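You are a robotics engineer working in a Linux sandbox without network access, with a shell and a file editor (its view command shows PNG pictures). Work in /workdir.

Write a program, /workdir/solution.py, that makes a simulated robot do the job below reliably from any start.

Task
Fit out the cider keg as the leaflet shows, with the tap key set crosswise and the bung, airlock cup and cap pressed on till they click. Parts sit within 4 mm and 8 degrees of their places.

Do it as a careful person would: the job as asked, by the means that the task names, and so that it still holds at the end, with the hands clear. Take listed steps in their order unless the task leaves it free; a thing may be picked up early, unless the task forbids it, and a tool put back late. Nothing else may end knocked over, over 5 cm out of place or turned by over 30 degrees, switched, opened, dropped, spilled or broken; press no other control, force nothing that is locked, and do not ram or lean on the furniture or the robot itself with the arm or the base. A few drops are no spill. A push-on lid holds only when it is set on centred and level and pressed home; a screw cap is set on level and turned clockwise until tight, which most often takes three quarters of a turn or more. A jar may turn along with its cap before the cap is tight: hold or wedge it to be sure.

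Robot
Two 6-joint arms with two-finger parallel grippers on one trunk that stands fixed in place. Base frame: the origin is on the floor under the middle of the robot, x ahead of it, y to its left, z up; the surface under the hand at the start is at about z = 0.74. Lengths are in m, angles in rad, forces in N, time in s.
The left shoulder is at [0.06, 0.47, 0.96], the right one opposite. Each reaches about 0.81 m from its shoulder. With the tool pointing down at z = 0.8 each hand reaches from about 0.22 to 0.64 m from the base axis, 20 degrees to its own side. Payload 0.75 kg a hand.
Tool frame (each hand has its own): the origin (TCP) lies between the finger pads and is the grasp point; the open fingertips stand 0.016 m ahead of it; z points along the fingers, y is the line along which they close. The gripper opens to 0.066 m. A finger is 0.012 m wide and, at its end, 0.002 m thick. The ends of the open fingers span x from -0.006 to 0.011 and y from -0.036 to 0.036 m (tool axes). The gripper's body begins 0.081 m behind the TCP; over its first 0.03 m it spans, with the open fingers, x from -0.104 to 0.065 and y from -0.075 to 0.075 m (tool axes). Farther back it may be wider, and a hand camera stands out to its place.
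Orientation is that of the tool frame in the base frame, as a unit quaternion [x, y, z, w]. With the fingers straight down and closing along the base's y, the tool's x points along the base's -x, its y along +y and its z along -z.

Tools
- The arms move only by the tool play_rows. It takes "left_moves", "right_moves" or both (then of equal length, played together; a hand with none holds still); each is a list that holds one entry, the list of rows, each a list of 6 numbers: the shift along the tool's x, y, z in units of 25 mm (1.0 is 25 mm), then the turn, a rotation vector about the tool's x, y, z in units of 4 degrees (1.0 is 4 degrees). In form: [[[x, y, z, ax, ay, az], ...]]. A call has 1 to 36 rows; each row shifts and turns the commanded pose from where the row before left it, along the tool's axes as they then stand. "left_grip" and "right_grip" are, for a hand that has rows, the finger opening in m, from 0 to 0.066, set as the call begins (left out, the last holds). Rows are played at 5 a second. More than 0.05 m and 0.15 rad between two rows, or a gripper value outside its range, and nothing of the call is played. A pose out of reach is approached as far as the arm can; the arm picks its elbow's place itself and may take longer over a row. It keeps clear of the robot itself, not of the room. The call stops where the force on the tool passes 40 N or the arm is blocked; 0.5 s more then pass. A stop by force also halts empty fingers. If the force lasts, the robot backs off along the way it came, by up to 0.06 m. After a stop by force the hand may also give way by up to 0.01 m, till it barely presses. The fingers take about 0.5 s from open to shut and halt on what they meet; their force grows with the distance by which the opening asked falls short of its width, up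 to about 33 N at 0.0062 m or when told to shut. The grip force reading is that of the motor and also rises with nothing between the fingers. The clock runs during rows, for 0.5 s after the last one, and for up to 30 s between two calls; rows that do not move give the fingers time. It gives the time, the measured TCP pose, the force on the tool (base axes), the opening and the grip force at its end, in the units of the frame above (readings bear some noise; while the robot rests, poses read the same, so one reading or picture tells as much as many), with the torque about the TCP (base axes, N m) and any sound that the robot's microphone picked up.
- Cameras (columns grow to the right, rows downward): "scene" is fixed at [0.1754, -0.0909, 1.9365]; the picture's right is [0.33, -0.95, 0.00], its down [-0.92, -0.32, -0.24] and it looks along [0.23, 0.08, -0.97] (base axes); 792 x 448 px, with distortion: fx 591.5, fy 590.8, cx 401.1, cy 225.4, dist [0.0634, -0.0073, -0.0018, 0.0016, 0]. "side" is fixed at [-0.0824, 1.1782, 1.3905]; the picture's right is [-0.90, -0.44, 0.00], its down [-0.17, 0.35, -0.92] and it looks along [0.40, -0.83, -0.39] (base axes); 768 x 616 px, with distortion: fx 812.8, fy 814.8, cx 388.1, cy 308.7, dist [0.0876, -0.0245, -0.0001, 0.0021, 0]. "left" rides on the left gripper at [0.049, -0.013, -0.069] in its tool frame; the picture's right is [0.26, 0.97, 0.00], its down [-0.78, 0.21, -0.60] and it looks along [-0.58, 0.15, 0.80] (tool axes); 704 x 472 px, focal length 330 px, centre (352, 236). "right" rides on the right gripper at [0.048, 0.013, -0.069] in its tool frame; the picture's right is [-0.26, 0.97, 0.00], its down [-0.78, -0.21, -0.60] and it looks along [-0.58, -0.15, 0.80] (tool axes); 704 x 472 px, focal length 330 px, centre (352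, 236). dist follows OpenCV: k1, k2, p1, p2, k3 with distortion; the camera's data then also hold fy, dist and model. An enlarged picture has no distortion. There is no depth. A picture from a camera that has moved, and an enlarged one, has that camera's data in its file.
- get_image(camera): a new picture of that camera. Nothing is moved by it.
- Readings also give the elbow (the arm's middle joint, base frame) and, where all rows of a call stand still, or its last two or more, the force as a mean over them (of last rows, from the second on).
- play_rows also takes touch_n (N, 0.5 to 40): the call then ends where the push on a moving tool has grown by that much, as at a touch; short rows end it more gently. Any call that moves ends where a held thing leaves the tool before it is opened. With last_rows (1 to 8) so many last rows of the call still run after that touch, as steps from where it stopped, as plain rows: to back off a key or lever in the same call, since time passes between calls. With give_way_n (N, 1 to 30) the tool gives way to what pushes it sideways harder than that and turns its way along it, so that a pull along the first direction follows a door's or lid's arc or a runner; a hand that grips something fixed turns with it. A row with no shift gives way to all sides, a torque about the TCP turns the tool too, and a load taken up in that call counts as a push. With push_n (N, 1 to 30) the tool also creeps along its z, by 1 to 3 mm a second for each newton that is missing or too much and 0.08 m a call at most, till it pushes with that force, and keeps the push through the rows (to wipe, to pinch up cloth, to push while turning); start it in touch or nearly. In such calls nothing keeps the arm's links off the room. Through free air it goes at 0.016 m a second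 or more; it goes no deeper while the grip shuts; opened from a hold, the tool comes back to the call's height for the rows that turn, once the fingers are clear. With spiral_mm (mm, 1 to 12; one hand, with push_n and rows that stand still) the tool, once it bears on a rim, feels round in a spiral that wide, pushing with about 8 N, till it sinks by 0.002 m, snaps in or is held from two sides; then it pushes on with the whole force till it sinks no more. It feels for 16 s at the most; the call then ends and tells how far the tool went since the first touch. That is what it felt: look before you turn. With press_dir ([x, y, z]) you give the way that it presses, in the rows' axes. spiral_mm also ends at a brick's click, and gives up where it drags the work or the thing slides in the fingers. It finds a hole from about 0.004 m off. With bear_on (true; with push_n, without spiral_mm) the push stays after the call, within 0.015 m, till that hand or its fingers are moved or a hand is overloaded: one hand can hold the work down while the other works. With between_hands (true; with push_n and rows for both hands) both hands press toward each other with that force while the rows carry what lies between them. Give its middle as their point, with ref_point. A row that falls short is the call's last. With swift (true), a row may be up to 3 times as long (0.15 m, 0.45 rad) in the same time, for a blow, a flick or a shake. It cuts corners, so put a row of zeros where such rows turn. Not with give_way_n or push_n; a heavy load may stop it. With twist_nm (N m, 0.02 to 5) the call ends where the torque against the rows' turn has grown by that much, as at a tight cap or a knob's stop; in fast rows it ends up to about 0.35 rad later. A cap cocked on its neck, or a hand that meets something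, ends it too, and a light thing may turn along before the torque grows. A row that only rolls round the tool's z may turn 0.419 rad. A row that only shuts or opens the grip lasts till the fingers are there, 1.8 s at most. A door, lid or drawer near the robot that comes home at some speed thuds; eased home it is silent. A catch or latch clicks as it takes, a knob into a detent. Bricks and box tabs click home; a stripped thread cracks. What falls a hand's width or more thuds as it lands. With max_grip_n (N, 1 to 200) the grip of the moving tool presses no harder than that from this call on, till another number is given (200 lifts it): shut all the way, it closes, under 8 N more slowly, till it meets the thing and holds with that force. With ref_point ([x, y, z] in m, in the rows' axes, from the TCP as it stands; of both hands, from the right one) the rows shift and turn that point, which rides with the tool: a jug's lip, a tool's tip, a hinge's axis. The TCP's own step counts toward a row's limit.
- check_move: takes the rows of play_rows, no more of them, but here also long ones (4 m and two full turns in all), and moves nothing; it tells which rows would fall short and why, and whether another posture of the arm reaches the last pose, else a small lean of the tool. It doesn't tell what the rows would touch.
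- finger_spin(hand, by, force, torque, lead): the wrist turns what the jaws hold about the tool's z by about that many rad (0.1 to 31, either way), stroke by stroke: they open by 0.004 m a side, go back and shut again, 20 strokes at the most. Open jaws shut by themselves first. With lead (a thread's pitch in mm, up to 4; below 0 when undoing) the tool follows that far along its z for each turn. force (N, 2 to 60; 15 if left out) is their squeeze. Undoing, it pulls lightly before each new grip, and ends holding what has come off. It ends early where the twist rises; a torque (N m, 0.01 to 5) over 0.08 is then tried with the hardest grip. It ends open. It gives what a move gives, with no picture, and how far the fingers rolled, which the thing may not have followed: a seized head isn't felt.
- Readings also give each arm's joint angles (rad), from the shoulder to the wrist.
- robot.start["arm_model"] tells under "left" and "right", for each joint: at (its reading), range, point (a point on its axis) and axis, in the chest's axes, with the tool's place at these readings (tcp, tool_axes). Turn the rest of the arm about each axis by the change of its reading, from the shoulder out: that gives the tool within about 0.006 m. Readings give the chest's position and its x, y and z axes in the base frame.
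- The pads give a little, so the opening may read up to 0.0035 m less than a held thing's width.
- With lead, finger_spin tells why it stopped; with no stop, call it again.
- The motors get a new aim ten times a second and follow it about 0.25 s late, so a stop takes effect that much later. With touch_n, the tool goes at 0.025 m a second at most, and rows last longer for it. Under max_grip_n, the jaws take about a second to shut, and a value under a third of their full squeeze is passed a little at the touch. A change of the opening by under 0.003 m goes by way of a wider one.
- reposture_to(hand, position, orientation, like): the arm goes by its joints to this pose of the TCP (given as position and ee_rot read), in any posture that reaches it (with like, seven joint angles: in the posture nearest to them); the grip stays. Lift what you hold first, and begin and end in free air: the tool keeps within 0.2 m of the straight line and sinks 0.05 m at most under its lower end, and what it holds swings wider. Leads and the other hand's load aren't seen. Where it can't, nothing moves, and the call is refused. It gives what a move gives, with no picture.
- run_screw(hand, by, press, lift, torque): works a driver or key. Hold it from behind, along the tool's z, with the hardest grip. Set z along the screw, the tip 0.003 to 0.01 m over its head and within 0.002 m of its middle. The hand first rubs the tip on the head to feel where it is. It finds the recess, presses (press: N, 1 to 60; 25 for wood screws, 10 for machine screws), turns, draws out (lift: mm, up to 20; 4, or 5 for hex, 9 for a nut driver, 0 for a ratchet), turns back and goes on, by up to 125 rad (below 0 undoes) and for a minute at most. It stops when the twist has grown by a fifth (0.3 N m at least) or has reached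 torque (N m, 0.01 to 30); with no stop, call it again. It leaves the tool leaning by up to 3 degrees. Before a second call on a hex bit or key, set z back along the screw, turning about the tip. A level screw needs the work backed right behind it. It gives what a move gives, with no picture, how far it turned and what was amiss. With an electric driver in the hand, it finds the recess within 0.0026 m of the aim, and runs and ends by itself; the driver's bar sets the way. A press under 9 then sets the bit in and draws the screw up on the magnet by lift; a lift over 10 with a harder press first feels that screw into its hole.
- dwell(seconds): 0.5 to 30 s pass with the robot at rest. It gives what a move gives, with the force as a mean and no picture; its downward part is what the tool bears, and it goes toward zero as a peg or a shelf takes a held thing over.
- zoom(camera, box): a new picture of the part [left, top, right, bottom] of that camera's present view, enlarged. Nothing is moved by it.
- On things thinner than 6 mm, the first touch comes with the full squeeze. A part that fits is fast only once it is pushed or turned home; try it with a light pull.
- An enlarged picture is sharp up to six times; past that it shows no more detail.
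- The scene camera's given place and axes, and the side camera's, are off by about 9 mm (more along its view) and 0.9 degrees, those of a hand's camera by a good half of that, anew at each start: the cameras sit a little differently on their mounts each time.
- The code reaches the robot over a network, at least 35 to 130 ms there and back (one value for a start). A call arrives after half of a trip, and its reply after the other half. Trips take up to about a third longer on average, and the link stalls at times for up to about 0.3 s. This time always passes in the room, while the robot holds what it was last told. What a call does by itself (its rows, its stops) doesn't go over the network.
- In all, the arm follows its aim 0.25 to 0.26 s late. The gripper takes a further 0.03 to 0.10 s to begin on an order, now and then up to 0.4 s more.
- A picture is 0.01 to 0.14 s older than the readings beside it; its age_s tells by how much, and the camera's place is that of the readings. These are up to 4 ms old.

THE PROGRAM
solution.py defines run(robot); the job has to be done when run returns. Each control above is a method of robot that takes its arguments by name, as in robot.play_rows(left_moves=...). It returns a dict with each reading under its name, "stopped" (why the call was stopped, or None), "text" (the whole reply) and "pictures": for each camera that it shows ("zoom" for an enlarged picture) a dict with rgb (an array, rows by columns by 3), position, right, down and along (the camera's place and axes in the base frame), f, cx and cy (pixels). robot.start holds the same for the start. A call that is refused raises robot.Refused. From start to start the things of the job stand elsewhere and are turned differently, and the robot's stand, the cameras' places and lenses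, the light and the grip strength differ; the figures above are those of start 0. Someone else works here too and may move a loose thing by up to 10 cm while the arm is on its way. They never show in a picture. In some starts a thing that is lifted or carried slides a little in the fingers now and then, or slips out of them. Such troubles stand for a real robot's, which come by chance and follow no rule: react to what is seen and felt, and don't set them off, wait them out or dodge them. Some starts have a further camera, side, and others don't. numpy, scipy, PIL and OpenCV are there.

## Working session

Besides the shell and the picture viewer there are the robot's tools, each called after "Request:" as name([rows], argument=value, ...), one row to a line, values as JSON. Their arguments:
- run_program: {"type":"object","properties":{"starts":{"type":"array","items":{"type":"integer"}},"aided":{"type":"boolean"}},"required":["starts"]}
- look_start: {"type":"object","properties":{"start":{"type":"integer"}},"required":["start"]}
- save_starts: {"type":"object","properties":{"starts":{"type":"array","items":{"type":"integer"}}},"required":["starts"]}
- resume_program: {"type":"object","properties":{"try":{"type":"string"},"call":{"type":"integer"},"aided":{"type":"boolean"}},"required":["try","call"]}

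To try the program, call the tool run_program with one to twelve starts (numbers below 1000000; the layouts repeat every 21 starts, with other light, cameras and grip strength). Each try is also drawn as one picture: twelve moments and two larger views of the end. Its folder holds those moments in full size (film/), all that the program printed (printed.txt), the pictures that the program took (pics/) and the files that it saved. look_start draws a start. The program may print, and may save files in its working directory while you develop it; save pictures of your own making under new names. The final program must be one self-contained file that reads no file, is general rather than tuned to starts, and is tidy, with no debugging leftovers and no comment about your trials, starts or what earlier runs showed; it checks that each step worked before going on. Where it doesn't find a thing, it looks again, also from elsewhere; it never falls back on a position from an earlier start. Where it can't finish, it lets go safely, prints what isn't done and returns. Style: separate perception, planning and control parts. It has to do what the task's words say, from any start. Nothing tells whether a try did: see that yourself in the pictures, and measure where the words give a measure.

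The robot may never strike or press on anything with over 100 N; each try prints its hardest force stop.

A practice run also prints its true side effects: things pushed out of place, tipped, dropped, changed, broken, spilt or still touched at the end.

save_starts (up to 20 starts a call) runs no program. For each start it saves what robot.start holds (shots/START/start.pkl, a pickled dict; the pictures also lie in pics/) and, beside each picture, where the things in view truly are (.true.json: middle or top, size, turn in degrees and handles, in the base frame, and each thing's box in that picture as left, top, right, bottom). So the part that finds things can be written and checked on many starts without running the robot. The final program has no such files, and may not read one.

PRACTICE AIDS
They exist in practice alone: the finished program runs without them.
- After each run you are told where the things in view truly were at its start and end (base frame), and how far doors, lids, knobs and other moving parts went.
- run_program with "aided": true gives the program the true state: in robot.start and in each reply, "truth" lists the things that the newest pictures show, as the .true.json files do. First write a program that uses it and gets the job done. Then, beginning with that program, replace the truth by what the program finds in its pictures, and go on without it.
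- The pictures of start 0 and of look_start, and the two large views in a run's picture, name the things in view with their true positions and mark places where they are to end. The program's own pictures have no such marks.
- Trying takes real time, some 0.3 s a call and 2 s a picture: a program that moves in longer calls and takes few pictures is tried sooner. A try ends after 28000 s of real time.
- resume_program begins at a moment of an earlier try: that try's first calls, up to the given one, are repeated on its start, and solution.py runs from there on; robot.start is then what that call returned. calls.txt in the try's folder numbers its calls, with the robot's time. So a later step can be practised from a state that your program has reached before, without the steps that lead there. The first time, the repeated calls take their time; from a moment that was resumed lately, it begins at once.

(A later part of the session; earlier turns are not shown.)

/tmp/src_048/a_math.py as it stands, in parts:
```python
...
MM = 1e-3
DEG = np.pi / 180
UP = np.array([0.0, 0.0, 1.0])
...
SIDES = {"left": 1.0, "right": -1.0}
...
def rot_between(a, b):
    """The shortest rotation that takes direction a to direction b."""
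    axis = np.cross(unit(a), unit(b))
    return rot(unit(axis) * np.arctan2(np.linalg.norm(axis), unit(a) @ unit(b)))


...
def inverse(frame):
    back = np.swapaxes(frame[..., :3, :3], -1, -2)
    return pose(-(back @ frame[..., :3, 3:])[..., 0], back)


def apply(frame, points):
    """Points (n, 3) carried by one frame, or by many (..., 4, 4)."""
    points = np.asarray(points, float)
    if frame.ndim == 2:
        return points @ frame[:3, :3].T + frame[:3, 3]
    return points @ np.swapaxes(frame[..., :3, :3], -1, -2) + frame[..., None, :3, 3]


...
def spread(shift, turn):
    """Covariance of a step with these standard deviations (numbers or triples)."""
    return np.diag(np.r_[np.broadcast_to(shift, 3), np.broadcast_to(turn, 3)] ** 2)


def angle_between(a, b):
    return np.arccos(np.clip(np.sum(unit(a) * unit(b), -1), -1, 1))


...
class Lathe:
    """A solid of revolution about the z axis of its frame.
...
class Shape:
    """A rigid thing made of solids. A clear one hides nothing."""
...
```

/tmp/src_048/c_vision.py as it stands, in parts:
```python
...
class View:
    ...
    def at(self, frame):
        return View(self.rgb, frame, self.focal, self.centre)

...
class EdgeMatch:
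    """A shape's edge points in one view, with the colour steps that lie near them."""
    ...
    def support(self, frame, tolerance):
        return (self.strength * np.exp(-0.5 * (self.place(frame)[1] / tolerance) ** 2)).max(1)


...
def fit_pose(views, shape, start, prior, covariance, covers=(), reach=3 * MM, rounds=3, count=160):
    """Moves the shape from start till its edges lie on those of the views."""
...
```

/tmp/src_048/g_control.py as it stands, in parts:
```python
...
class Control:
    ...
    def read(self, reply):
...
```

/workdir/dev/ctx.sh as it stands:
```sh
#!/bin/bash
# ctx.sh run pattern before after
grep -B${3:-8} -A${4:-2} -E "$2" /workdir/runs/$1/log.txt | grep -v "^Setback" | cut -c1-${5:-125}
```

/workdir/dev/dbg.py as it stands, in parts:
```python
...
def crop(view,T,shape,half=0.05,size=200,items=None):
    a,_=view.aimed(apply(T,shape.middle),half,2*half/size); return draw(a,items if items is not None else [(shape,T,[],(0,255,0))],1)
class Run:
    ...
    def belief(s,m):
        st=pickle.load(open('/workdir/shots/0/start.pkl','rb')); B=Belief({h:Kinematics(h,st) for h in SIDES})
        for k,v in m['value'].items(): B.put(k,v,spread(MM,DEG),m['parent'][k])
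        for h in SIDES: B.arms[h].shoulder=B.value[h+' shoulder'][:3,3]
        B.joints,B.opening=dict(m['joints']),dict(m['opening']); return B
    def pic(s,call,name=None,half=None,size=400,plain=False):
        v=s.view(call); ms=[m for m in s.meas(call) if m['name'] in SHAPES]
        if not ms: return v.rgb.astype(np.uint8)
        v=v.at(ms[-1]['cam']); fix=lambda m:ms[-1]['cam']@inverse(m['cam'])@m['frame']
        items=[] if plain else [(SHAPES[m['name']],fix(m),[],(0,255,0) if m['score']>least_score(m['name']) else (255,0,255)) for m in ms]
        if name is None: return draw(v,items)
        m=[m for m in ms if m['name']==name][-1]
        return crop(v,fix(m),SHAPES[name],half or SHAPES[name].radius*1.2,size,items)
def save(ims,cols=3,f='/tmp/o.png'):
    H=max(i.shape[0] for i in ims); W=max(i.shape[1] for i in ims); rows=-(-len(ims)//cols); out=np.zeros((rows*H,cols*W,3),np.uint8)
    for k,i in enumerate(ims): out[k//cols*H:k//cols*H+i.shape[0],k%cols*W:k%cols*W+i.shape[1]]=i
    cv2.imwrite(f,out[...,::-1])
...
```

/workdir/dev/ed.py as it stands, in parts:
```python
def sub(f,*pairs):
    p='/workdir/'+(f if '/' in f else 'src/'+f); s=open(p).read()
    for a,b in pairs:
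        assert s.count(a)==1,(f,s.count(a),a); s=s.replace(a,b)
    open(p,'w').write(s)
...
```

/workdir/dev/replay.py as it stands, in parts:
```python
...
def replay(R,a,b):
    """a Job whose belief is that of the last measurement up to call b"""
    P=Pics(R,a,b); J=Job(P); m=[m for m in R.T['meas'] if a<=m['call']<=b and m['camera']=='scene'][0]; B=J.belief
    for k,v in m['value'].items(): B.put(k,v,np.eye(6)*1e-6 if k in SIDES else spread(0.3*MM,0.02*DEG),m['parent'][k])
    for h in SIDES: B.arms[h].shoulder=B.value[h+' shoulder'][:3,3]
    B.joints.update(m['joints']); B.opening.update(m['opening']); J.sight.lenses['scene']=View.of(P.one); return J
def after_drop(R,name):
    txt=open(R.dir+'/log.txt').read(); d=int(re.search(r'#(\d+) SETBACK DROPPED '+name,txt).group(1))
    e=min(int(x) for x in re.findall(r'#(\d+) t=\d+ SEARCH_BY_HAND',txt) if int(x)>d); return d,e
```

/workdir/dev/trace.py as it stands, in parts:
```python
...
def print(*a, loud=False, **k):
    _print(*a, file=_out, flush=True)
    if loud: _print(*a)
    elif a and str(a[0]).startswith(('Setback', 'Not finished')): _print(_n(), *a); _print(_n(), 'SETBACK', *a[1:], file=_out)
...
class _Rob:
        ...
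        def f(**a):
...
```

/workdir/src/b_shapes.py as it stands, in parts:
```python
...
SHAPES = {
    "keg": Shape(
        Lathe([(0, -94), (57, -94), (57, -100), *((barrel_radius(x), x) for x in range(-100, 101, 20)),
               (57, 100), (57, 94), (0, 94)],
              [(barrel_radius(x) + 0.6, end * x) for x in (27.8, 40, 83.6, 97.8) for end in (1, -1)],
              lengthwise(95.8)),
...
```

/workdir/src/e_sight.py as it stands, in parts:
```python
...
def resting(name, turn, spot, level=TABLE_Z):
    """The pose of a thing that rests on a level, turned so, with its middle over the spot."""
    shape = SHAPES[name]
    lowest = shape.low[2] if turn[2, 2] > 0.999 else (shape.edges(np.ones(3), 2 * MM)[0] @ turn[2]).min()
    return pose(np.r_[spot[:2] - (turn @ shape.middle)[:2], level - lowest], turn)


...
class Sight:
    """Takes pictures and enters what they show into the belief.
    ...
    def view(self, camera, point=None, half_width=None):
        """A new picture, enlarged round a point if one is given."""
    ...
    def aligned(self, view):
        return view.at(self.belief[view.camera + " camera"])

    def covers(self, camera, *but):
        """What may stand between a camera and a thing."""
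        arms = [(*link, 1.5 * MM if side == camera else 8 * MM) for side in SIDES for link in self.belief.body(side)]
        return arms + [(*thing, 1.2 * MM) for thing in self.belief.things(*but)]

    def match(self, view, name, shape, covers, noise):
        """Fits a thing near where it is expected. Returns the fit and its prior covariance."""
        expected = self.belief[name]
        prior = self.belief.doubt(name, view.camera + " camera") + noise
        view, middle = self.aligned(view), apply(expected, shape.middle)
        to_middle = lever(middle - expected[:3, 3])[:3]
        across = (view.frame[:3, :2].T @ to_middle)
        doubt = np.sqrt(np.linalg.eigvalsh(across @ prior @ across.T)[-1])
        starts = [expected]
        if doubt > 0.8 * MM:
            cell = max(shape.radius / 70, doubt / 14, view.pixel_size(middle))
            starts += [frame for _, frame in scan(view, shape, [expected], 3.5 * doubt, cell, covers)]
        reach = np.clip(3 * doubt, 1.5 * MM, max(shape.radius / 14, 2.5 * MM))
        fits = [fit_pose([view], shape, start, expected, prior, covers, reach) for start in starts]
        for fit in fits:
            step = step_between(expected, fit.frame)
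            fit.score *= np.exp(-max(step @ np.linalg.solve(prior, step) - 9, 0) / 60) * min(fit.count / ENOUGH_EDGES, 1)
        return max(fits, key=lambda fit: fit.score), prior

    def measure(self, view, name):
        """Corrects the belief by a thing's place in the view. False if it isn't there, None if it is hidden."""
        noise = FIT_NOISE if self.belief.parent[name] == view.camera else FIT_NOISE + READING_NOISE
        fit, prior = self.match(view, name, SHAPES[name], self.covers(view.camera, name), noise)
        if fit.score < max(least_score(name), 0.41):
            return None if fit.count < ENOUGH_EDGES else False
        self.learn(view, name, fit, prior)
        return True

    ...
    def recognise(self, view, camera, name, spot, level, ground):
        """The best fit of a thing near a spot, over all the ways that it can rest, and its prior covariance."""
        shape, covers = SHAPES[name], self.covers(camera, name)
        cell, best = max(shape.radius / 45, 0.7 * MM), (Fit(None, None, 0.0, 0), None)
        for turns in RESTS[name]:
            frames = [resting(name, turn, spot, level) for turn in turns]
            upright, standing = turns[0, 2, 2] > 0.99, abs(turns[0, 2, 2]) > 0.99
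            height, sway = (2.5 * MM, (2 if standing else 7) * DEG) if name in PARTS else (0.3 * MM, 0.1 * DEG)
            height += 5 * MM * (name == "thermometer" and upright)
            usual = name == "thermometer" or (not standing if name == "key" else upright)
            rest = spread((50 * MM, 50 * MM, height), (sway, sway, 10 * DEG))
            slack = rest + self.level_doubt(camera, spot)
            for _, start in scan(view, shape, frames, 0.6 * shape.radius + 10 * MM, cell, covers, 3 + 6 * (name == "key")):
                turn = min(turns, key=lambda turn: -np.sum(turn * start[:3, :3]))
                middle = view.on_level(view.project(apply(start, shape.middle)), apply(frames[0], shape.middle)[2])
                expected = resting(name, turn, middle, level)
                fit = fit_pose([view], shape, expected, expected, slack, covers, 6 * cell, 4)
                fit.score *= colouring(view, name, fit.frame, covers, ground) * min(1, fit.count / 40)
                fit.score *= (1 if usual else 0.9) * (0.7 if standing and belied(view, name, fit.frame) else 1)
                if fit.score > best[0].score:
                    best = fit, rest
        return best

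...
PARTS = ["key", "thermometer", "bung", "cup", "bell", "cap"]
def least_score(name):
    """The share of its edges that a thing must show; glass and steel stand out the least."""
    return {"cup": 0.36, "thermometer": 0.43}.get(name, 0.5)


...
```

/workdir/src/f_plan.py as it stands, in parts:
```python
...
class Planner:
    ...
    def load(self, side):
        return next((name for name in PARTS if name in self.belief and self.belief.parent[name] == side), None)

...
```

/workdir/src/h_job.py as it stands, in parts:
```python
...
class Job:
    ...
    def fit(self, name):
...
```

```bash
cd /workdir; for s in 2 8 12; do echo == $s; grep -v " move \| grip " runs/049_start$s/log.txt | awk '/DROPPED cup/{f=1} /INSERT cup/{f=0} f' | grep "cup" | grep -v "FIT\|PICK\|^Setback" | head -14 | cut -c1-120; done
cat > /tmp/a.py <<'E'
exec(open('/workdir/dev/replay.py').read())
ims=[]
for s in (2,8,12):
    R=Run('049_start%d'%s); d,e=after_drop(R,'cup')
    ms=[m for m in R.T['meas'] if m['call']>e and m['name']=='cup' and m['camera']!='scene'][:4]
    J=replay(R,d,e); B,S=J.belief,J.sight; F=ms[0]['expected']
    v=S.aligned(S.view('scene',apply(F,SHAPES['cup'].middle),0.08))
    ims+=[crop(v,F,SHAPES['cup'],0.07,350,[]),crop(v,F,SHAPES['cup'],0.07,350),R.pic(ms[0]['call'],'cup',0.07,350,True),R.pic(ms[0]['call'],'cup',0.07,350)]
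save(ims,4)
E
python /tmp/a.py
```

```text
== 2
#216 SETBACK DROPPED cup
   #229 search scene cup [629.7 -349.4 760.0] tilt 84
#229 t=322 GRASP cup R x0 z58 w36 p80 o58 c2.9
   #232 see r/cup 0.35 n150 d[2.6 0.1 -4.7][0.2 -0.1 -0.2] sd[1.4 0.9 2.4]
   #233 see r/cup 0.38 n150 d[2.1 0.3 -5.0][0.5 -0.1 -0.6] sd[3.0 4.4 2.8]
#233 SETBACK the cup is not where it was
   #246 search scene cup [629.5 -349.4 760.3] tilt 84
#246 t=338 GRASP cup R x0 z58 w36 p80 o58 c2.8
   #249 see r/cup 0.37 n151 d[2.6 0.5 -5.6][0.6 -0.4 -0.4] sd[3.0 4.4 2.9]
   #250 see r/cup 0.37 n148 d[0.2 -0.5 -1.0][0.2 0.3 -1.0] sd[4.0 6.2 3.3]
#250 SETBACK the cup is not where it was
   #263 search scene cup [629.7 -349.4 760.1] tilt 84
#263 t=354 GRASP cup R x0 z58 w36 p80 o58 c2.9
   #266 see r/cup 0.40 n151 d[2.3 0.3 -5.7][0.7 -0.1 -0.7] sd[4.1 6.2 3.3]
== 8
#305 SETBACK DROPPED cup
   #318 search scene cup [321.2 -193.8 760.0] tilt 83
#318 t=464 GRASP cup R x0 z58 w36 p45 o58 c0.4
   #321 see r/cup 0.35 n174 d[-0.4 -0.3 -1.8][-0.8 1.4 1.2] sd[1.1 0.8 2.4]
   #322 see r/cup 0.38 n174 d[-0.0 -0.1 -1.3][-1.3 1.6 1.9] sd[3.9 2.6 3.3]
#322 SETBACK the cup is not where it was
   #336 search scene cup [321.3 -193.9 760.3] tilt 83
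#336 t=482 GRASP cup R x0 z58 w36 p45 o58 c0.4
   #339 see r/cup 0.39 n174 d[0.2 -0.2 -2.0][-1.3 1.3 1.8] sd[3.9 2.7 3.3]
   #340 see r/cup 0.41 n174 d[0.5 -0.2 -2.0][-1.3 1.3 2.2] sd[5.4 3.7 3.9]
   #342 see r/cup 0.39 n174 d[0.3 -0.7 -0.2][0.0 -0.2 0.1] sd[0.6 0.7 0.9]
   #343 see r/cup 0.39 n174 d[0.2 1.1 -1.9][0.1 0.2 0.5] sd[3.4 2.4 2.1]
#343 SETBACK the cup is not where it was
   #357 search scene cup [321.2 -193.9 760.1] tilt 83
== 12
#278 SETBACK DROPPED cup
   #291 search scene cup [374.6 -467.5 760.3] tilt 80
#291 t=397 GRASP cup R x0 z58 w36 p40 o58 c0.3
   #294 see r/cup 0.38 n156 d[1.6 0.0 -2.8][0.1 -0.2 0.6] sd[1.0 0.9 2.4]
   #295 see r/cup 0.39 n159 d[1.1 0.1 -3.6][-0.2 0.1 0.8] sd[3.6 3.0 3.2]
#295 SETBACK the cup is not where it was
   #308 search scene cup [374.6 -467.5 760.1] tilt 80
#308 t=408 GRASP cup R x0 z58 w36 p40 o58 c0.3
   #311 see r/cup 0.39 n157 d[1.2 -0.1 -2.7][0.0 0.0 0.8] sd[3.6 3.0 3.2]
   #312 see r/cup 0.41 n157 d[1.3 0.0 -3.5][-0.3 -0.0 0.8] sd[5.0 4.1 3.9]
#312 SETBACK the cup is not where it was
   #325 search scene cup False
#325 t=420 INSPECT cup
#325 t=420 WATCH left cup
```

View /tmp/o.png

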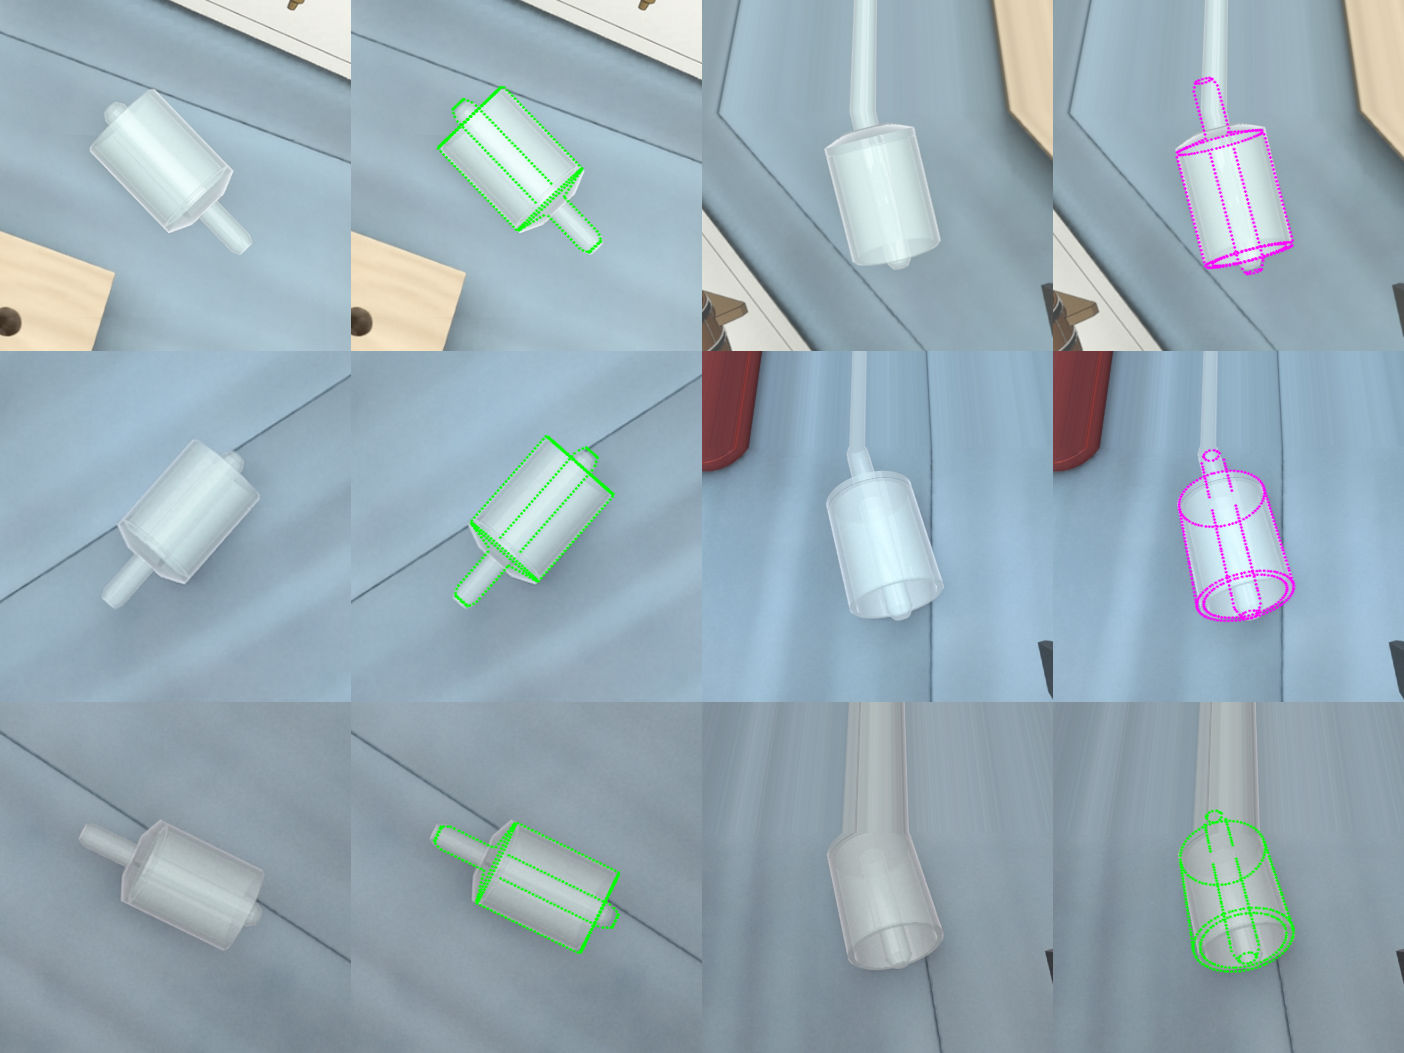

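```bash
cd /workdir; cat > /tmp/a.py <<'E'
exec(open('/workdir/dev/replay.py').read())
D=[]
for s in (2,8,12,3,4,5,6,7,9,11):
    R=Run('049_start%d'%s); d,e=after_drop(R,'cup')
    ms=[m for m in R.T['meas'] if m['call']>e and m['name']=='cup' and m['camera']!='scene']
    F=ms[0]['expected']; tilt=np.arccos(F[2,2])/DEG
    if abs(tilt-90)>20: print(s,'tilt',tilt); continue
    J=replay(R,d,e); B,S=J.belief,J.sight
    v=S.aligned(S.view('scene',apply(F,SHAPES['cup'].middle),0.07)); a=F[:3,2]*[1,1,0]
    F=resting('cup',rot_between(UP,a),apply(F,SHAPES['cup'].middle)); D.append(['lie',v,F,spread((.01,.01,.001),(0.5*DEG,0.5*DEG,5*DEG)),[]])
    for m in ms[:2]: D.append(['liehand',R.view(m['call']).at(m['cam']),m['frame'],spread(.003,2*DEG),[]])
for s in (86,87,88,89,90,91,98):
    R=Run('048_start%d'%s); ms=[m for m in R.T['meas'] if m['name']=='cup' and m['score']>0.4]
    for kind,sel in (('table',[m for m in ms if m['camera']!='scene' and m['parent']['cup'] is None]),('held',[m for m in ms if m['camera']==m['parent']['cup']]),('other',[m for m in ms if m['camera']!='scene' and m['parent']['cup'] in SIDES and m['camera']!=m['parent']['cup']]),('scene',[m for m in ms if m['camera']=='scene' and m['parent']['cup'] is None])):
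        if not sel: continue
        m=sel[0]; B=R.belief(m); S=Sight.__new__(Sight); S.belief=B
        D.append([kind,R.view(m['call']).at(m['cam']),m['frame'],m['prior'],S.covers(m['camera'],'cup')])
pickle.dump(D,open('/tmp/cupD.pkl','wb')); print(len(D))
save([crop(v,F,SHAPES['cup'],0.05,380,[]) for k,v,F,p,c in [d for d in D if d[0]=='lie'][:4]+[d for d in D if d[0]=='other'][:2]+[d for d in D if d[0]=='held'][:1]+[d for d in D if d[0]=='table'][:1]],4)
E
python /tmp/a.py
```

```text
5 tilt 0.2293037237400907
11 tilt 0.4798652720574982
52
```

View /tmp/o.png

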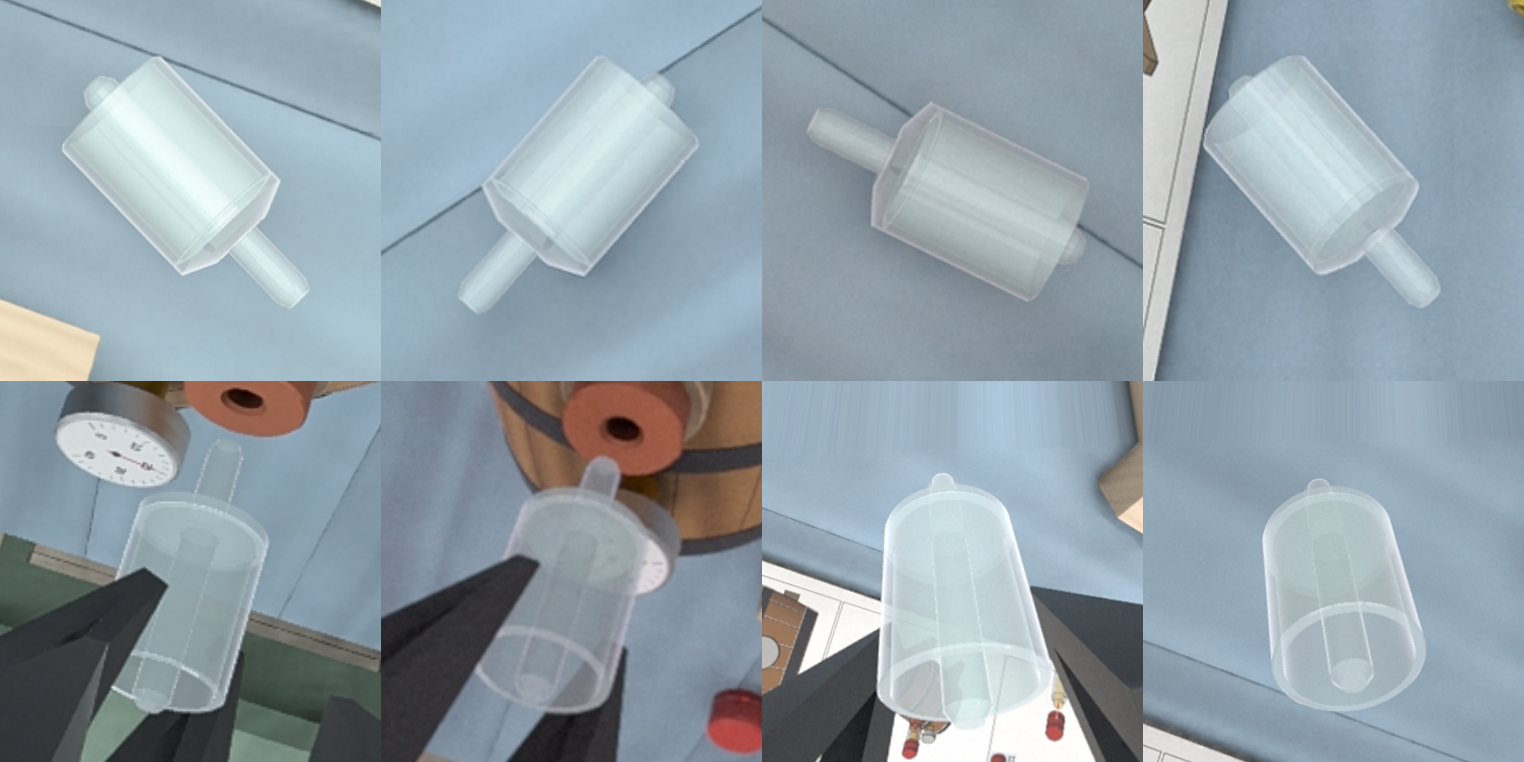

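```bash
cd /workdir; cat > /tmp/a.py <<'E'
exec(open('/workdir/dev/replay.py').read())
D=pickle.load(open('/tmp/cupD.pkl','rb'))
import collections
def cup(p):
    tr,tz,sr,c0,c1,R,top,ir,tube,t0,t1,ttr=p
    return Shape(Lathe([(0,0),(tr,0),(sr,tz),(sr,c0),(R,c1),(R,top),(ir,top),(ir,29),(tube,29),(tube,t0),(ttr,t1),(0,t1)],[(tr,0),(R,c1),(R,top),(ir,top),(ttr,t1)]),clear=True)
p=np.array([3.4,3,4.9,22,27,18,72,15.5,4.9,75,79,3.1])
def score(p,upd=False,show=False,make=cup):
    K=make(p); out=collections.defaultdict(list)
    for d in D:
        k,v,F,pr,c=d; f=fit_pose([v],K,F,F,pr+spread(0.5*MM,0.2*DEG),c,(2.5 if upd else 1.0)*MM,3 if upd else 1); out[k].append(f.score)
        if upd: d[2]=f.frame
    if show: print({k:(round(np.mean(x),2),round(min(x),2)) for k,x in out.items()})
    return np.mean([np.mean(x) for x in out.values()])
if __name__=='__main__':
    score(np.array([3.4,3,4.9,23,26,18,72,15.5,4.9,75,79,3.1]),True,True)
    score(p,True,True); best=score(p)
    for step in (0.8,0.4,0.2):
        for i in range(len(p)):
            for sg in (1,-1):
                while True:
                    q=p.copy(); q[i]+=sg*step; sc=score(q)
                    if sc>best+0.0008: best,p=sc,q
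                    else: break
        score(p,True,True); best=score(p); print(round(best,3),p,flush=True)
    pickle.dump((D,p),open('/tmp/cupD2.pkl','wb'))
    K=cup(p); G=collections.defaultdict(lambda:collections.defaultdict(list))
    for k,v,F,pr,c in D:
        m=EdgeMatch(v,K,F,c,1*MM,160); s=m.support(F,max(1,0.3*MM/m.pixel)); r=np.hypot(*m.points[:,:2].T)*1e3; z=m.points[:,2]*1e3
        e=apply(inverse(F),v.eye); near=(m.points[:,:2]@e[:2])>0
        for ri,zi,si,ni in zip(r,z,s,near):
            g=('tip' if zi<p[1] else 'stem' if zi<p[3] else 'cone' if zi<p[4]-0.01 else 'lowrim'+'FN'[int(ni)] if zi<p[4]+0.01 else ('top' if ri>17 else 'intop')+'FN'[int(ni)] if abs(zi-p[6])<0.01 and ri>10 else 'wall' if ri>17 else 'tube' if zi<p[6] else 'tubetop')
            G[g][k].append(si)
    for g in G: print(g,{k:(round(float(np.mean(x)),2),len(x)//8) for k,x in G[g].items()})
E
timeout 570 python /tmp/a.py 2>&1 | sed 's/np.float64//g'
```

```text
{'lie': ((0.56), (0.49)), 'liehand': ((0.5), (0.38)), 'table': ((0.65), (0.6)), 'held': ((0.58), (0.5)), 'other': ((0.64), (0.56)), 'scene': ((0.59), (0.49))}
{'lie': ((0.51), (0.46)), 'liehand': ((0.48), (0.39)), 'table': ((0.63), (0.58)), 'held': ((0.53), (0.44)), 'other': ((0.62), (0.55)), 'scene': ((0.59), (0.48))}
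{'lie': ((0.56), (0.49)), 'liehand': ((0.5), (0.38)), 'table': ((0.66), (0.61)), 'held': ((0.55), (0.44)), 'other': ((0.64), (0.56)), 'scene': ((0.6), (0.49))}
0.586 [ 3.4  3.8  4.9 21.2 26.2 18.  72.  15.5  4.9 75.8 79.   3.1]
{'lie': ((0.56), (0.49)), 'liehand': ((0.51), (0.39)), 'table': ((0.66), (0.61)), 'held': ((0.55), (0.45)), 'other': ((0.65), (0.56)), 'scene': ((0.6), (0.49))}
0.59 [ 3.4  3.8  4.9 21.2 26.2 18.  72.  15.5  4.9 75.8 79.   3.1]
{'lie': ((0.57), (0.49)), 'liehand': ((0.53), (0.39)), 'table': ((0.68), (0.63)), 'held': ((0.56), (0.45)), 'other': ((0.65), (0.55)), 'scene': ((0.59), (0.49))}
0.597 [ 3.4  3.8  5.1 21.2 26.2 18.  72.  15.5  5.1 75.8 79.2  3.1]
tip {'lie': (0.63, 7), 'liehand': (0.42, 4), 'table': (0.64, 5), 'held': (0.4, 4), 'other': (0.74, 6), 'scene': (0.09, 4)}
lowrimF {'lie': (0.53, 14), 'liehand': (0.37, 29), 'table': (0.2, 12), 'held': (0.13, 12), 'other': (0.32, 9), 'scene': (0.23, 14)}
lowrimN {'lie': (0.67, 14), 'liehand': (0.61, 28), 'table': (0.89, 13), 'held': (0.73, 13), 'other': (0.79, 14), 'scene': (0.93, 13)}
topF {'lie': (0.37, 13), 'liehand': (0.39, 29), 'table': (0.87, 15), 'held': (0.71, 13), 'other': (0.74, 1), 'scene': (0.86, 14)}
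topN {'lie': (0.76, 14), 'liehand': (0.69, 32), 'table': (0.63, 16), 'held': (0.6, 18), 'other': (0.71, 7), 'scene': (0.62, 14)}
intopF {'lie': (0.34, 12), 'liehand': (0.36, 25), 'table': (0.73, 13), 'held': (0.59, 13), 'other': (0.55, 1), 'scene': (0.65, 12)}
intopN {'lie': (0.38, 12), 'liehand': (0.44, 27), 'table': (0.68, 14), 'held': (0.43, 16), 'other': (0.77, 5), 'scene': (0.28, 12)}
tubetop {'lie': (0.65, 9), 'liehand': (0.6, 18), 'table': (0.63, 9), 'held': (0.66, 10), 'other': (0.69, 5), 'scene': (0.63, 6)}
stem {'lie': (0.87, 9), 'liehand': (0.72, 11), 'table': (0.19, 7), 'held': (0.18, 6), 'other': (0.6, 7), 'scene': (0.1, 7)}
cone {'lie': (0.67, 6), 'liehand': (0.46, 7), 'other': (0.75, 1)}
wall {'lie': (0.93, 25), 'liehand': (0.88, 51), 'table': (0.96, 23), 'held': (0.89, 17), 'other': (0.92, 6), 'scene': (0.92, 19)}
tube {'lie': (0.16, 21), 'liehand': (0.25, 48), 'table': (0.57, 22), 'held': (0.48, 22), 'other': (0.46, 10), 'scene': (0.5, 18)}
```

```bash
cd /workdir; cat > /tmp/e.py <<'E'
exec(open('/workdir/dev/ed.py').read())
sub('e_sight.py',('''        if fit.score < max(least_score(name), 0.41):
''','''        loose = name in PARTS and self.belief.parent[name] is None
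        if fit.score < (least_score(name) - 0.04 if loose else max(least_score(name), 0.41)):
'''),
('''            upright, standing = turns[0, 2, 2] > 0.99, abs(turns[0, 2, 2]) > 0.99
            height, sway = (2.5 * MM, (2 if standing else 7) * DEG) if name in PARTS else (0.3 * MM, 0.1 * DEG)
''','''            tilt = round(angle_between(turns[0, :, 2], UP) / DEG)
            upright, standing = tilt == 0, tilt % 180 == 0
            height, sway = (2.5 * MM, (7 if tilt % 90 else 2) * DEG) if name in PARTS else (0.3 * MM, 0.1 * DEG)
'''))
E
python /tmp/e.py; for s in 3 6 9; do echo == $s; done; dev/ctx.sh 049_start3 "doesn't go in" 34 0 150 | grep -v " grip " | head -50
```

```text
== 3
== 6
== 9
   #504 move l 10mm short[1.1 0.2 -9.3][0.7 0.7 0.2] F[7.6 -12.0 8.1]
   #505 see l/keg 0.58 n42 d[0.2 0.0 0.1][0.0 0.1 0.1] sd[0.5 0.5 0.5]
   #505 see l/cup 0.51 n89 d[0.3 -0.3 0.1][0.2 0.2 0.0] sd[0.5 0.5 0.5]
   #505 see l/bell 0.64 n110 d[0.2 -0.1 -0.2][-0.1 -0.3 0.1] sd[1.6 2.5 2.0]
   #506 see r/keg 0.80 n152 d[0.1 -0.2 -0.1][0.0 -0.0 -0.0] sd[0.5 0.6 0.5]
   #506 see r/cup 0.71 n128 d[0.2 -0.1 -0.1][0.1 0.1 0.0] sd[0.5 0.5 0.5]
   #506 see r/bell 0.86 n35 d[-0.1 0.0 0.0][0.1 0.2 -0.0] sd[0.5 0.6 0.6]
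      bell in seat: [-0.8 -0.8 42.2] tilt [0.2 1.4] sd [0.3 0.3 0.3]
   #507 move l 12mm short[-0.5 -0.5 2.5][-0.1 0.2 0.0] F[-7.7 10.8 -6.4]
   #508 see l/keg 0.62 n40 d[-0.1 -0.1 0.1][-0.1 -0.0 0.0] sd[0.5 0.5 0.5]
   #508 see l/cup 0.60 n72 d[-0.1 -0.1 -0.1][0.1 -0.0 -0.0] sd[0.5 0.5 0.5]
   #508 see l/bell 0.64 n111 d[-0.1 0.1 0.4][-0.1 -0.3 0.1] sd[1.6 2.5 2.0]
   #509 see r/keg 0.83 n152 d[0.0 -0.2 -0.1][0.0 -0.0 0.0] sd[0.5 0.6 0.5]
   #509 see r/cup 0.69 n144 d[-0.0 -0.0 -0.0][-0.0 -0.1 -0.0] sd[0.4 0.5 0.5]
   #509 see r/bell 0.83 n35 d[-0.1 -0.1 -0.1][0.1 0.3 -0.0] sd[0.5 0.6 0.6]
      bell in seat: [-0.3 -0.5 52.2] tilt [-0.2 0.2] sd [0.3 0.3 0.3]
   #510 move l 8mm short[-0.1 -1.6 0.5][-0.1 -0.1 -0.1] F[9.5 -14.7 4.5]
   #511 move l 2mm short[-0.3 0.1 -2.0][0.2 0.4 0.3] F[-3.9 5.7 -3.8]
   #512 move l 14mm short[-0.0 1.0 -9.5][0.9 0.8 -0.1] F[6.8 -9.1 13.8]
   #513 see l/keg 0.58 n42 d[0.0 -0.1 0.1][-0.0 0.0 0.1] sd[0.5 0.5 0.5]
   #513 see l/cup 0.43 n85 d[0.2 -0.6 -0.0][0.1 0.0 0.0] sd[0.4 0.5 0.5]
   #513 see l/bell 0.65 n110 d[0.1 -0.0 0.1][-0.2 -0.2 0.0] sd[1.6 2.5 2.0]
   #514 see r/keg 0.80 n151 d[0.2 -0.2 -0.1][0.0 0.0 -0.0] sd[0.5 0.5 0.5]
   #514 see r/cup 0.71 n127 d[0.3 -0.2 -0.3][0.2 0.1 0.0] sd[0.4 0.5 0.5]
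   #514 see r/bell 0.84 n35 d[-0.1 -0.1 -0.0][0.1 0.2 -0.0] sd[0.5 0.6 0.6]
      bell in seat: [-2.1 -2.0 42.4] tilt [0.7 1.3] sd [0.3 0.3 0.3]
   #515 move l 12mm short[-0.8 1.5 1.4][0.2 -0.0 0.0] F[-9.5 13.5 -6.9]
   #516 see l/keg 0.59 n43 d[-0.0 0.0 0.0][-0.0 -0.0 0.0] sd[0.5 0.5 0.5]
   #516 see l/cup 0.60 n67 d[-0.1 0.2 -0.2][0.0 0.0 -0.0] sd[0.4 0.5 0.4]
   #516 see l/bell 0.64 n111 d[-0.0 0.1 0.2][-0.1 -0.1 -0.0] sd[1.6 2.5 2.0]
   #517 see r/keg 0.81 n149 d[0.0 -0.1 0.0][0.0 -0.0 -0.0] sd[0.5 0.5 0.5]
   #517 see r/cup 0.69 n143 d[-0.0 0.1 0.2][-0.0 -0.0 -0.0] sd[0.4 0.5 0.5]
   #517 see r/bell 0.83 n35 d[0.0 -0.1 -0.2][0.1 0.2 -0.0] sd[0.5 0.6 0.6]
      bell in seat: [-1.9 -1.3 53.5] tilt [0.2 0.1] sd [0.3 0.3 0.3]
#517 SETBACK the bell doesn't go in
--
   #552 see l/cup 0.53 n95 d[0.1 -0.3 0.0][0.1 0.1 0.0] sd[0.4 0.5 0.5]
   #552 see l/bell 0.66 n111 d[0.0 -0.1 -0.2][-0.0 0.0 0.0] sd[1.6 2.5 2.0]
   #553 see r/keg 0.76 n134 d[-0.1 0.0 -0.0][-0.0 -0.0 -0.0] sd[0.5 0.6 0.5]
   #553 see r/cup 0.66 n132 d[-0.1 0.1 0.0][0.0 -0.0 -0.0] sd[0.4 0.5 0.5]
   #553 see r/bell 0.79 n38 d[-0.3 -0.1 -0.5][0.2 0.4 0.0] sd[0.5 0.6 0.6]
      bell in seat: [-1.2 0.1 42.3] tilt [0.5 0.6] sd [0.3 0.3 0.3]
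   #554 move l 12mm short[0.6 -0.0 0.3][0.1 0.0 0.1] F[-9.1 13.4 -6.5]
   #555 see l/keg 0.55 n41 d[-0.1 0.1 -0.1][-0.1 -0.0 0.1] sd[0.5 0.5 0.5]
   #555 see l/cup 0.57 n70 d[0.0 0.2 -0.2][-0.0 0.0 0.0] sd[0.4 0.4 0.4]
   #555 see l/bell 0.65 n111 d[0.1 -0.0 0.1][-0.1 -0.3 -0.0] sd[1.6 2.5 2.0]
   #556 see r/keg 0.77 n134 d[-0.0 0.0 -0.0][-0.1 -0.1 0.0] sd[0.5 0.5 0.5]
   #556 see r/cup 0.65 n156 d[-0.1 0.1 0.1][-0.0 -0.0 -0.0] sd[0.4 0.5 0.5]
   #556 see r/bell 0.77 n40 d[-0.2 0.0 -0.4][0.3 0.5 0.0] sd[0.5 0.6 0.6]
      bell in seat: [-0.7 0.1 53.6] tilt [-0.1 -0.1] sd [0.3 0.3 0.3]
```

```bash
cd /workdir; dev/ctx.sh 049_start6 "missed the key" 16 0 150 | grep -v "see s/" | head -30;  dev/ctx.sh 049_start9 "bung is not where" 9 0 150 | head -12; dev/ctx.sh 049_start13 "cup is stuck" 22 0 150 | grep "move\|in seat"
```

```text
   #78 grip l 0 -> 13.0 F33
   #79 move l 45mm short[1.7 -2.1 4.9][-0.1 -1.0 -0.3] F[3.1 -2.1 -6.1]
   #80 see l/key 0.74 n90 d[-1.4 -0.3 1.0][-1.6 -1.5 -1.1] sd[1.3 1.1 1.7]
#80 t=126 PASS_OVER key
   #81 move l 446mm short[-0.4 0.5 1.9][-0.5 -0.4 0.2] F[7.8 -9.9 7.4]
   #82 push l relax moved[-0.7 0.0 0.2][-0.1 0.1 -0.1] F[-1.1 -0.3 -3.5] lead[0.0 2.0 -2.0 -3.0 1.0 0.0]
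#82 t=131 GRASP key R x0 z40 w44 p-0 o66 c2.5
   #83 grip r 66 -> 65.9 F0
   #84 move r 632mm short[-0.3 1.3 -0.4][0.1 0.1 -0.0] F[-9.1 -6.2 -5.2]
   #85 see r/key 0.92 n38 d[-2.9 1.1 2.2][3.0 5.5 -1.6] sd[3.0 2.0 2.9]
   #86 move r 56mm short[0.1 -0.1 -0.5][0.2 0.3 0.1] F[-8.6 -8.4 -5.3]
   #87 see r/key 0.90 n45 d[-0.1 -0.1 -0.4][0.5 -0.3 0.0] sd[0.7 1.0 0.8]
   #88 move r 35mm short[-0.3 -0.1 1.1][0.1 -0.2 0.1] F[-9.2 -10.0 -5.2]
   #89 see r/key 0.89 n45 d[-0.4 0.2 0.4][0.1 -0.1 -0.0] sd[0.6 0.8 0.6]
   #90 move r 20mm short[0.1 -0.3 0.5][-0.3 0.0 -0.2] F[-10.1 -9.8 -5.8]
   #91 grip r 0 -> 47.7 F33
#91 SETBACK the fingers missed the key
--
#106 t=167 SEARCH_BY_HAND
#106 t=167 FIT key
#106 t=167 PASS_OVER key
   #107 move l 581mm short[-0.5 -0.6 -0.8][-0.3 0.2 -0.2] F[-5.1 8.3 -5.9]
   #108 push l relax moved[-0.1 -1.0 2.3][-0.3 -0.3 -0.1] F[4.1 -6.5 4.4] lead[-2.0 0.0 6.0 2.0 0.0 0.0]
#108 t=176 GRASP key R x0 z40 w44 p-0 o66 c2.7
   #109 grip r 66 -> 65.8 F0
   #110 move r 597mm short[0.1 0.5 0.9][0.3 0.1 0.1] F[-11.5 -9.1 -5.9]
   #111 see r/key 0.91 n42 d[-0.2 -0.2 -1.5][-0.1 -0.6 1.1] sd[2.0 2.0 2.6]
   #112 move r 56mm short[1.0 0.4 -1.0][-0.2 0.0 -0.0] F[9.3 7.7 4.6]
   #113 see r/key 0.89 n43 d[-0.4 0.7 0.2][0.1 -0.1 -0.1] sd[0.8 0.7 0.7]
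   #114 move r 36mm short[0.8 -0.2 -2.4][-0.4 0.4 -0.2] F[0.8 0.1 3.2]
#253 t=363 GRASP bung L x0 z30 w36 p30 o58 c0.5
   #254 grip l 58 -> 58.3 F0
   #255 move l 621mm short[0.2 -0.6 -0.5][0.1 -0.4 -0.3] F[-2.7 6.2 1.7]
   #256 see l/bung 0.91 n123 d[0.3 -0.1 -0.2][0.1 -0.5 0.1] sd[1.1 0.9 2.3]
   #257 move l 56mm short[-1.3 0.0 0.2][0.0 0.1 -0.2] F[-5.2 9.2 2.6]
   #258 see l/bung 0.92 n123 d[-0.1 0.1 -0.3][0.0 -0.0 -0.0] sd[0.5 0.5 0.6]
   #259 move l 34mm short[-0.8 -0.6 -0.6][0.1 0.1 -0.3] F[-4.6 8.2 3.5]
   #260 see l/bung 0.08 n119 d[0.0 0.2 0.1][0.0 0.0 -0.0] sd[0.5 0.5 0.5]
   #261 see l/bung 0.12 n119 d[7.2 3.6 2.5][0.4 -0.7 -0.4] sd[2.9 2.6 1.4]
#261 SETBACK the bung is not where it was
   #366 move r 3mm short[1.1 0.2 4.0][0.4 -0.5 -0.2] F[-5.8 -5.6 -4.7]
   #367 move r 4mm short[0.8 -1.4 -3.1][-0.1 0.3 -0.3] F[-1.0 -0.9 -4.0]
   #368 move r 3mm short[-0.3 0.8 0.3][-0.4 -0.1 0.3] F[10.8 8.7 3.0]
   #369 move r 12mm short[-1.6 -1.3 -7.7][-0.8 0.9 0.1] F[5.2 2.6 9.0]
      cup in seat: [0.4 2.9 20.0] tilt [2.1 -4.8] sd [0.4 0.7 0.5]
   #373 move r 13mm short[-0.8 -0.8 -11.9][-0.3 0.7 -0.1] F[14.1 10.6 3.4]
      cup in seat: [2.0 1.2 20.6] tilt [-0.8 -2.4] sd [0.4 0.4 0.3]
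```

```bash
cd /workdir; wc -l src/*.py; cat dev/build.sh
```

```text
   234 src/a_math.py
   176 src/b_shapes.py
   262 src/c_vision.py
   106 src/d_belief.py
   393 src/e_sight.py
   473 src/f_plan.py
   168 src/g_control.py
   543 src/h_job.py
  2355 total
#!/bin/bash
# build.sh [final]
cd /workdir
if [ "$1" = final ]; then cat src/*.py > solution.py; else cat src/*.py dev/trace.py $@ > solution.py; fi
python -m py_compile solution.py && wc -l solution.py
```

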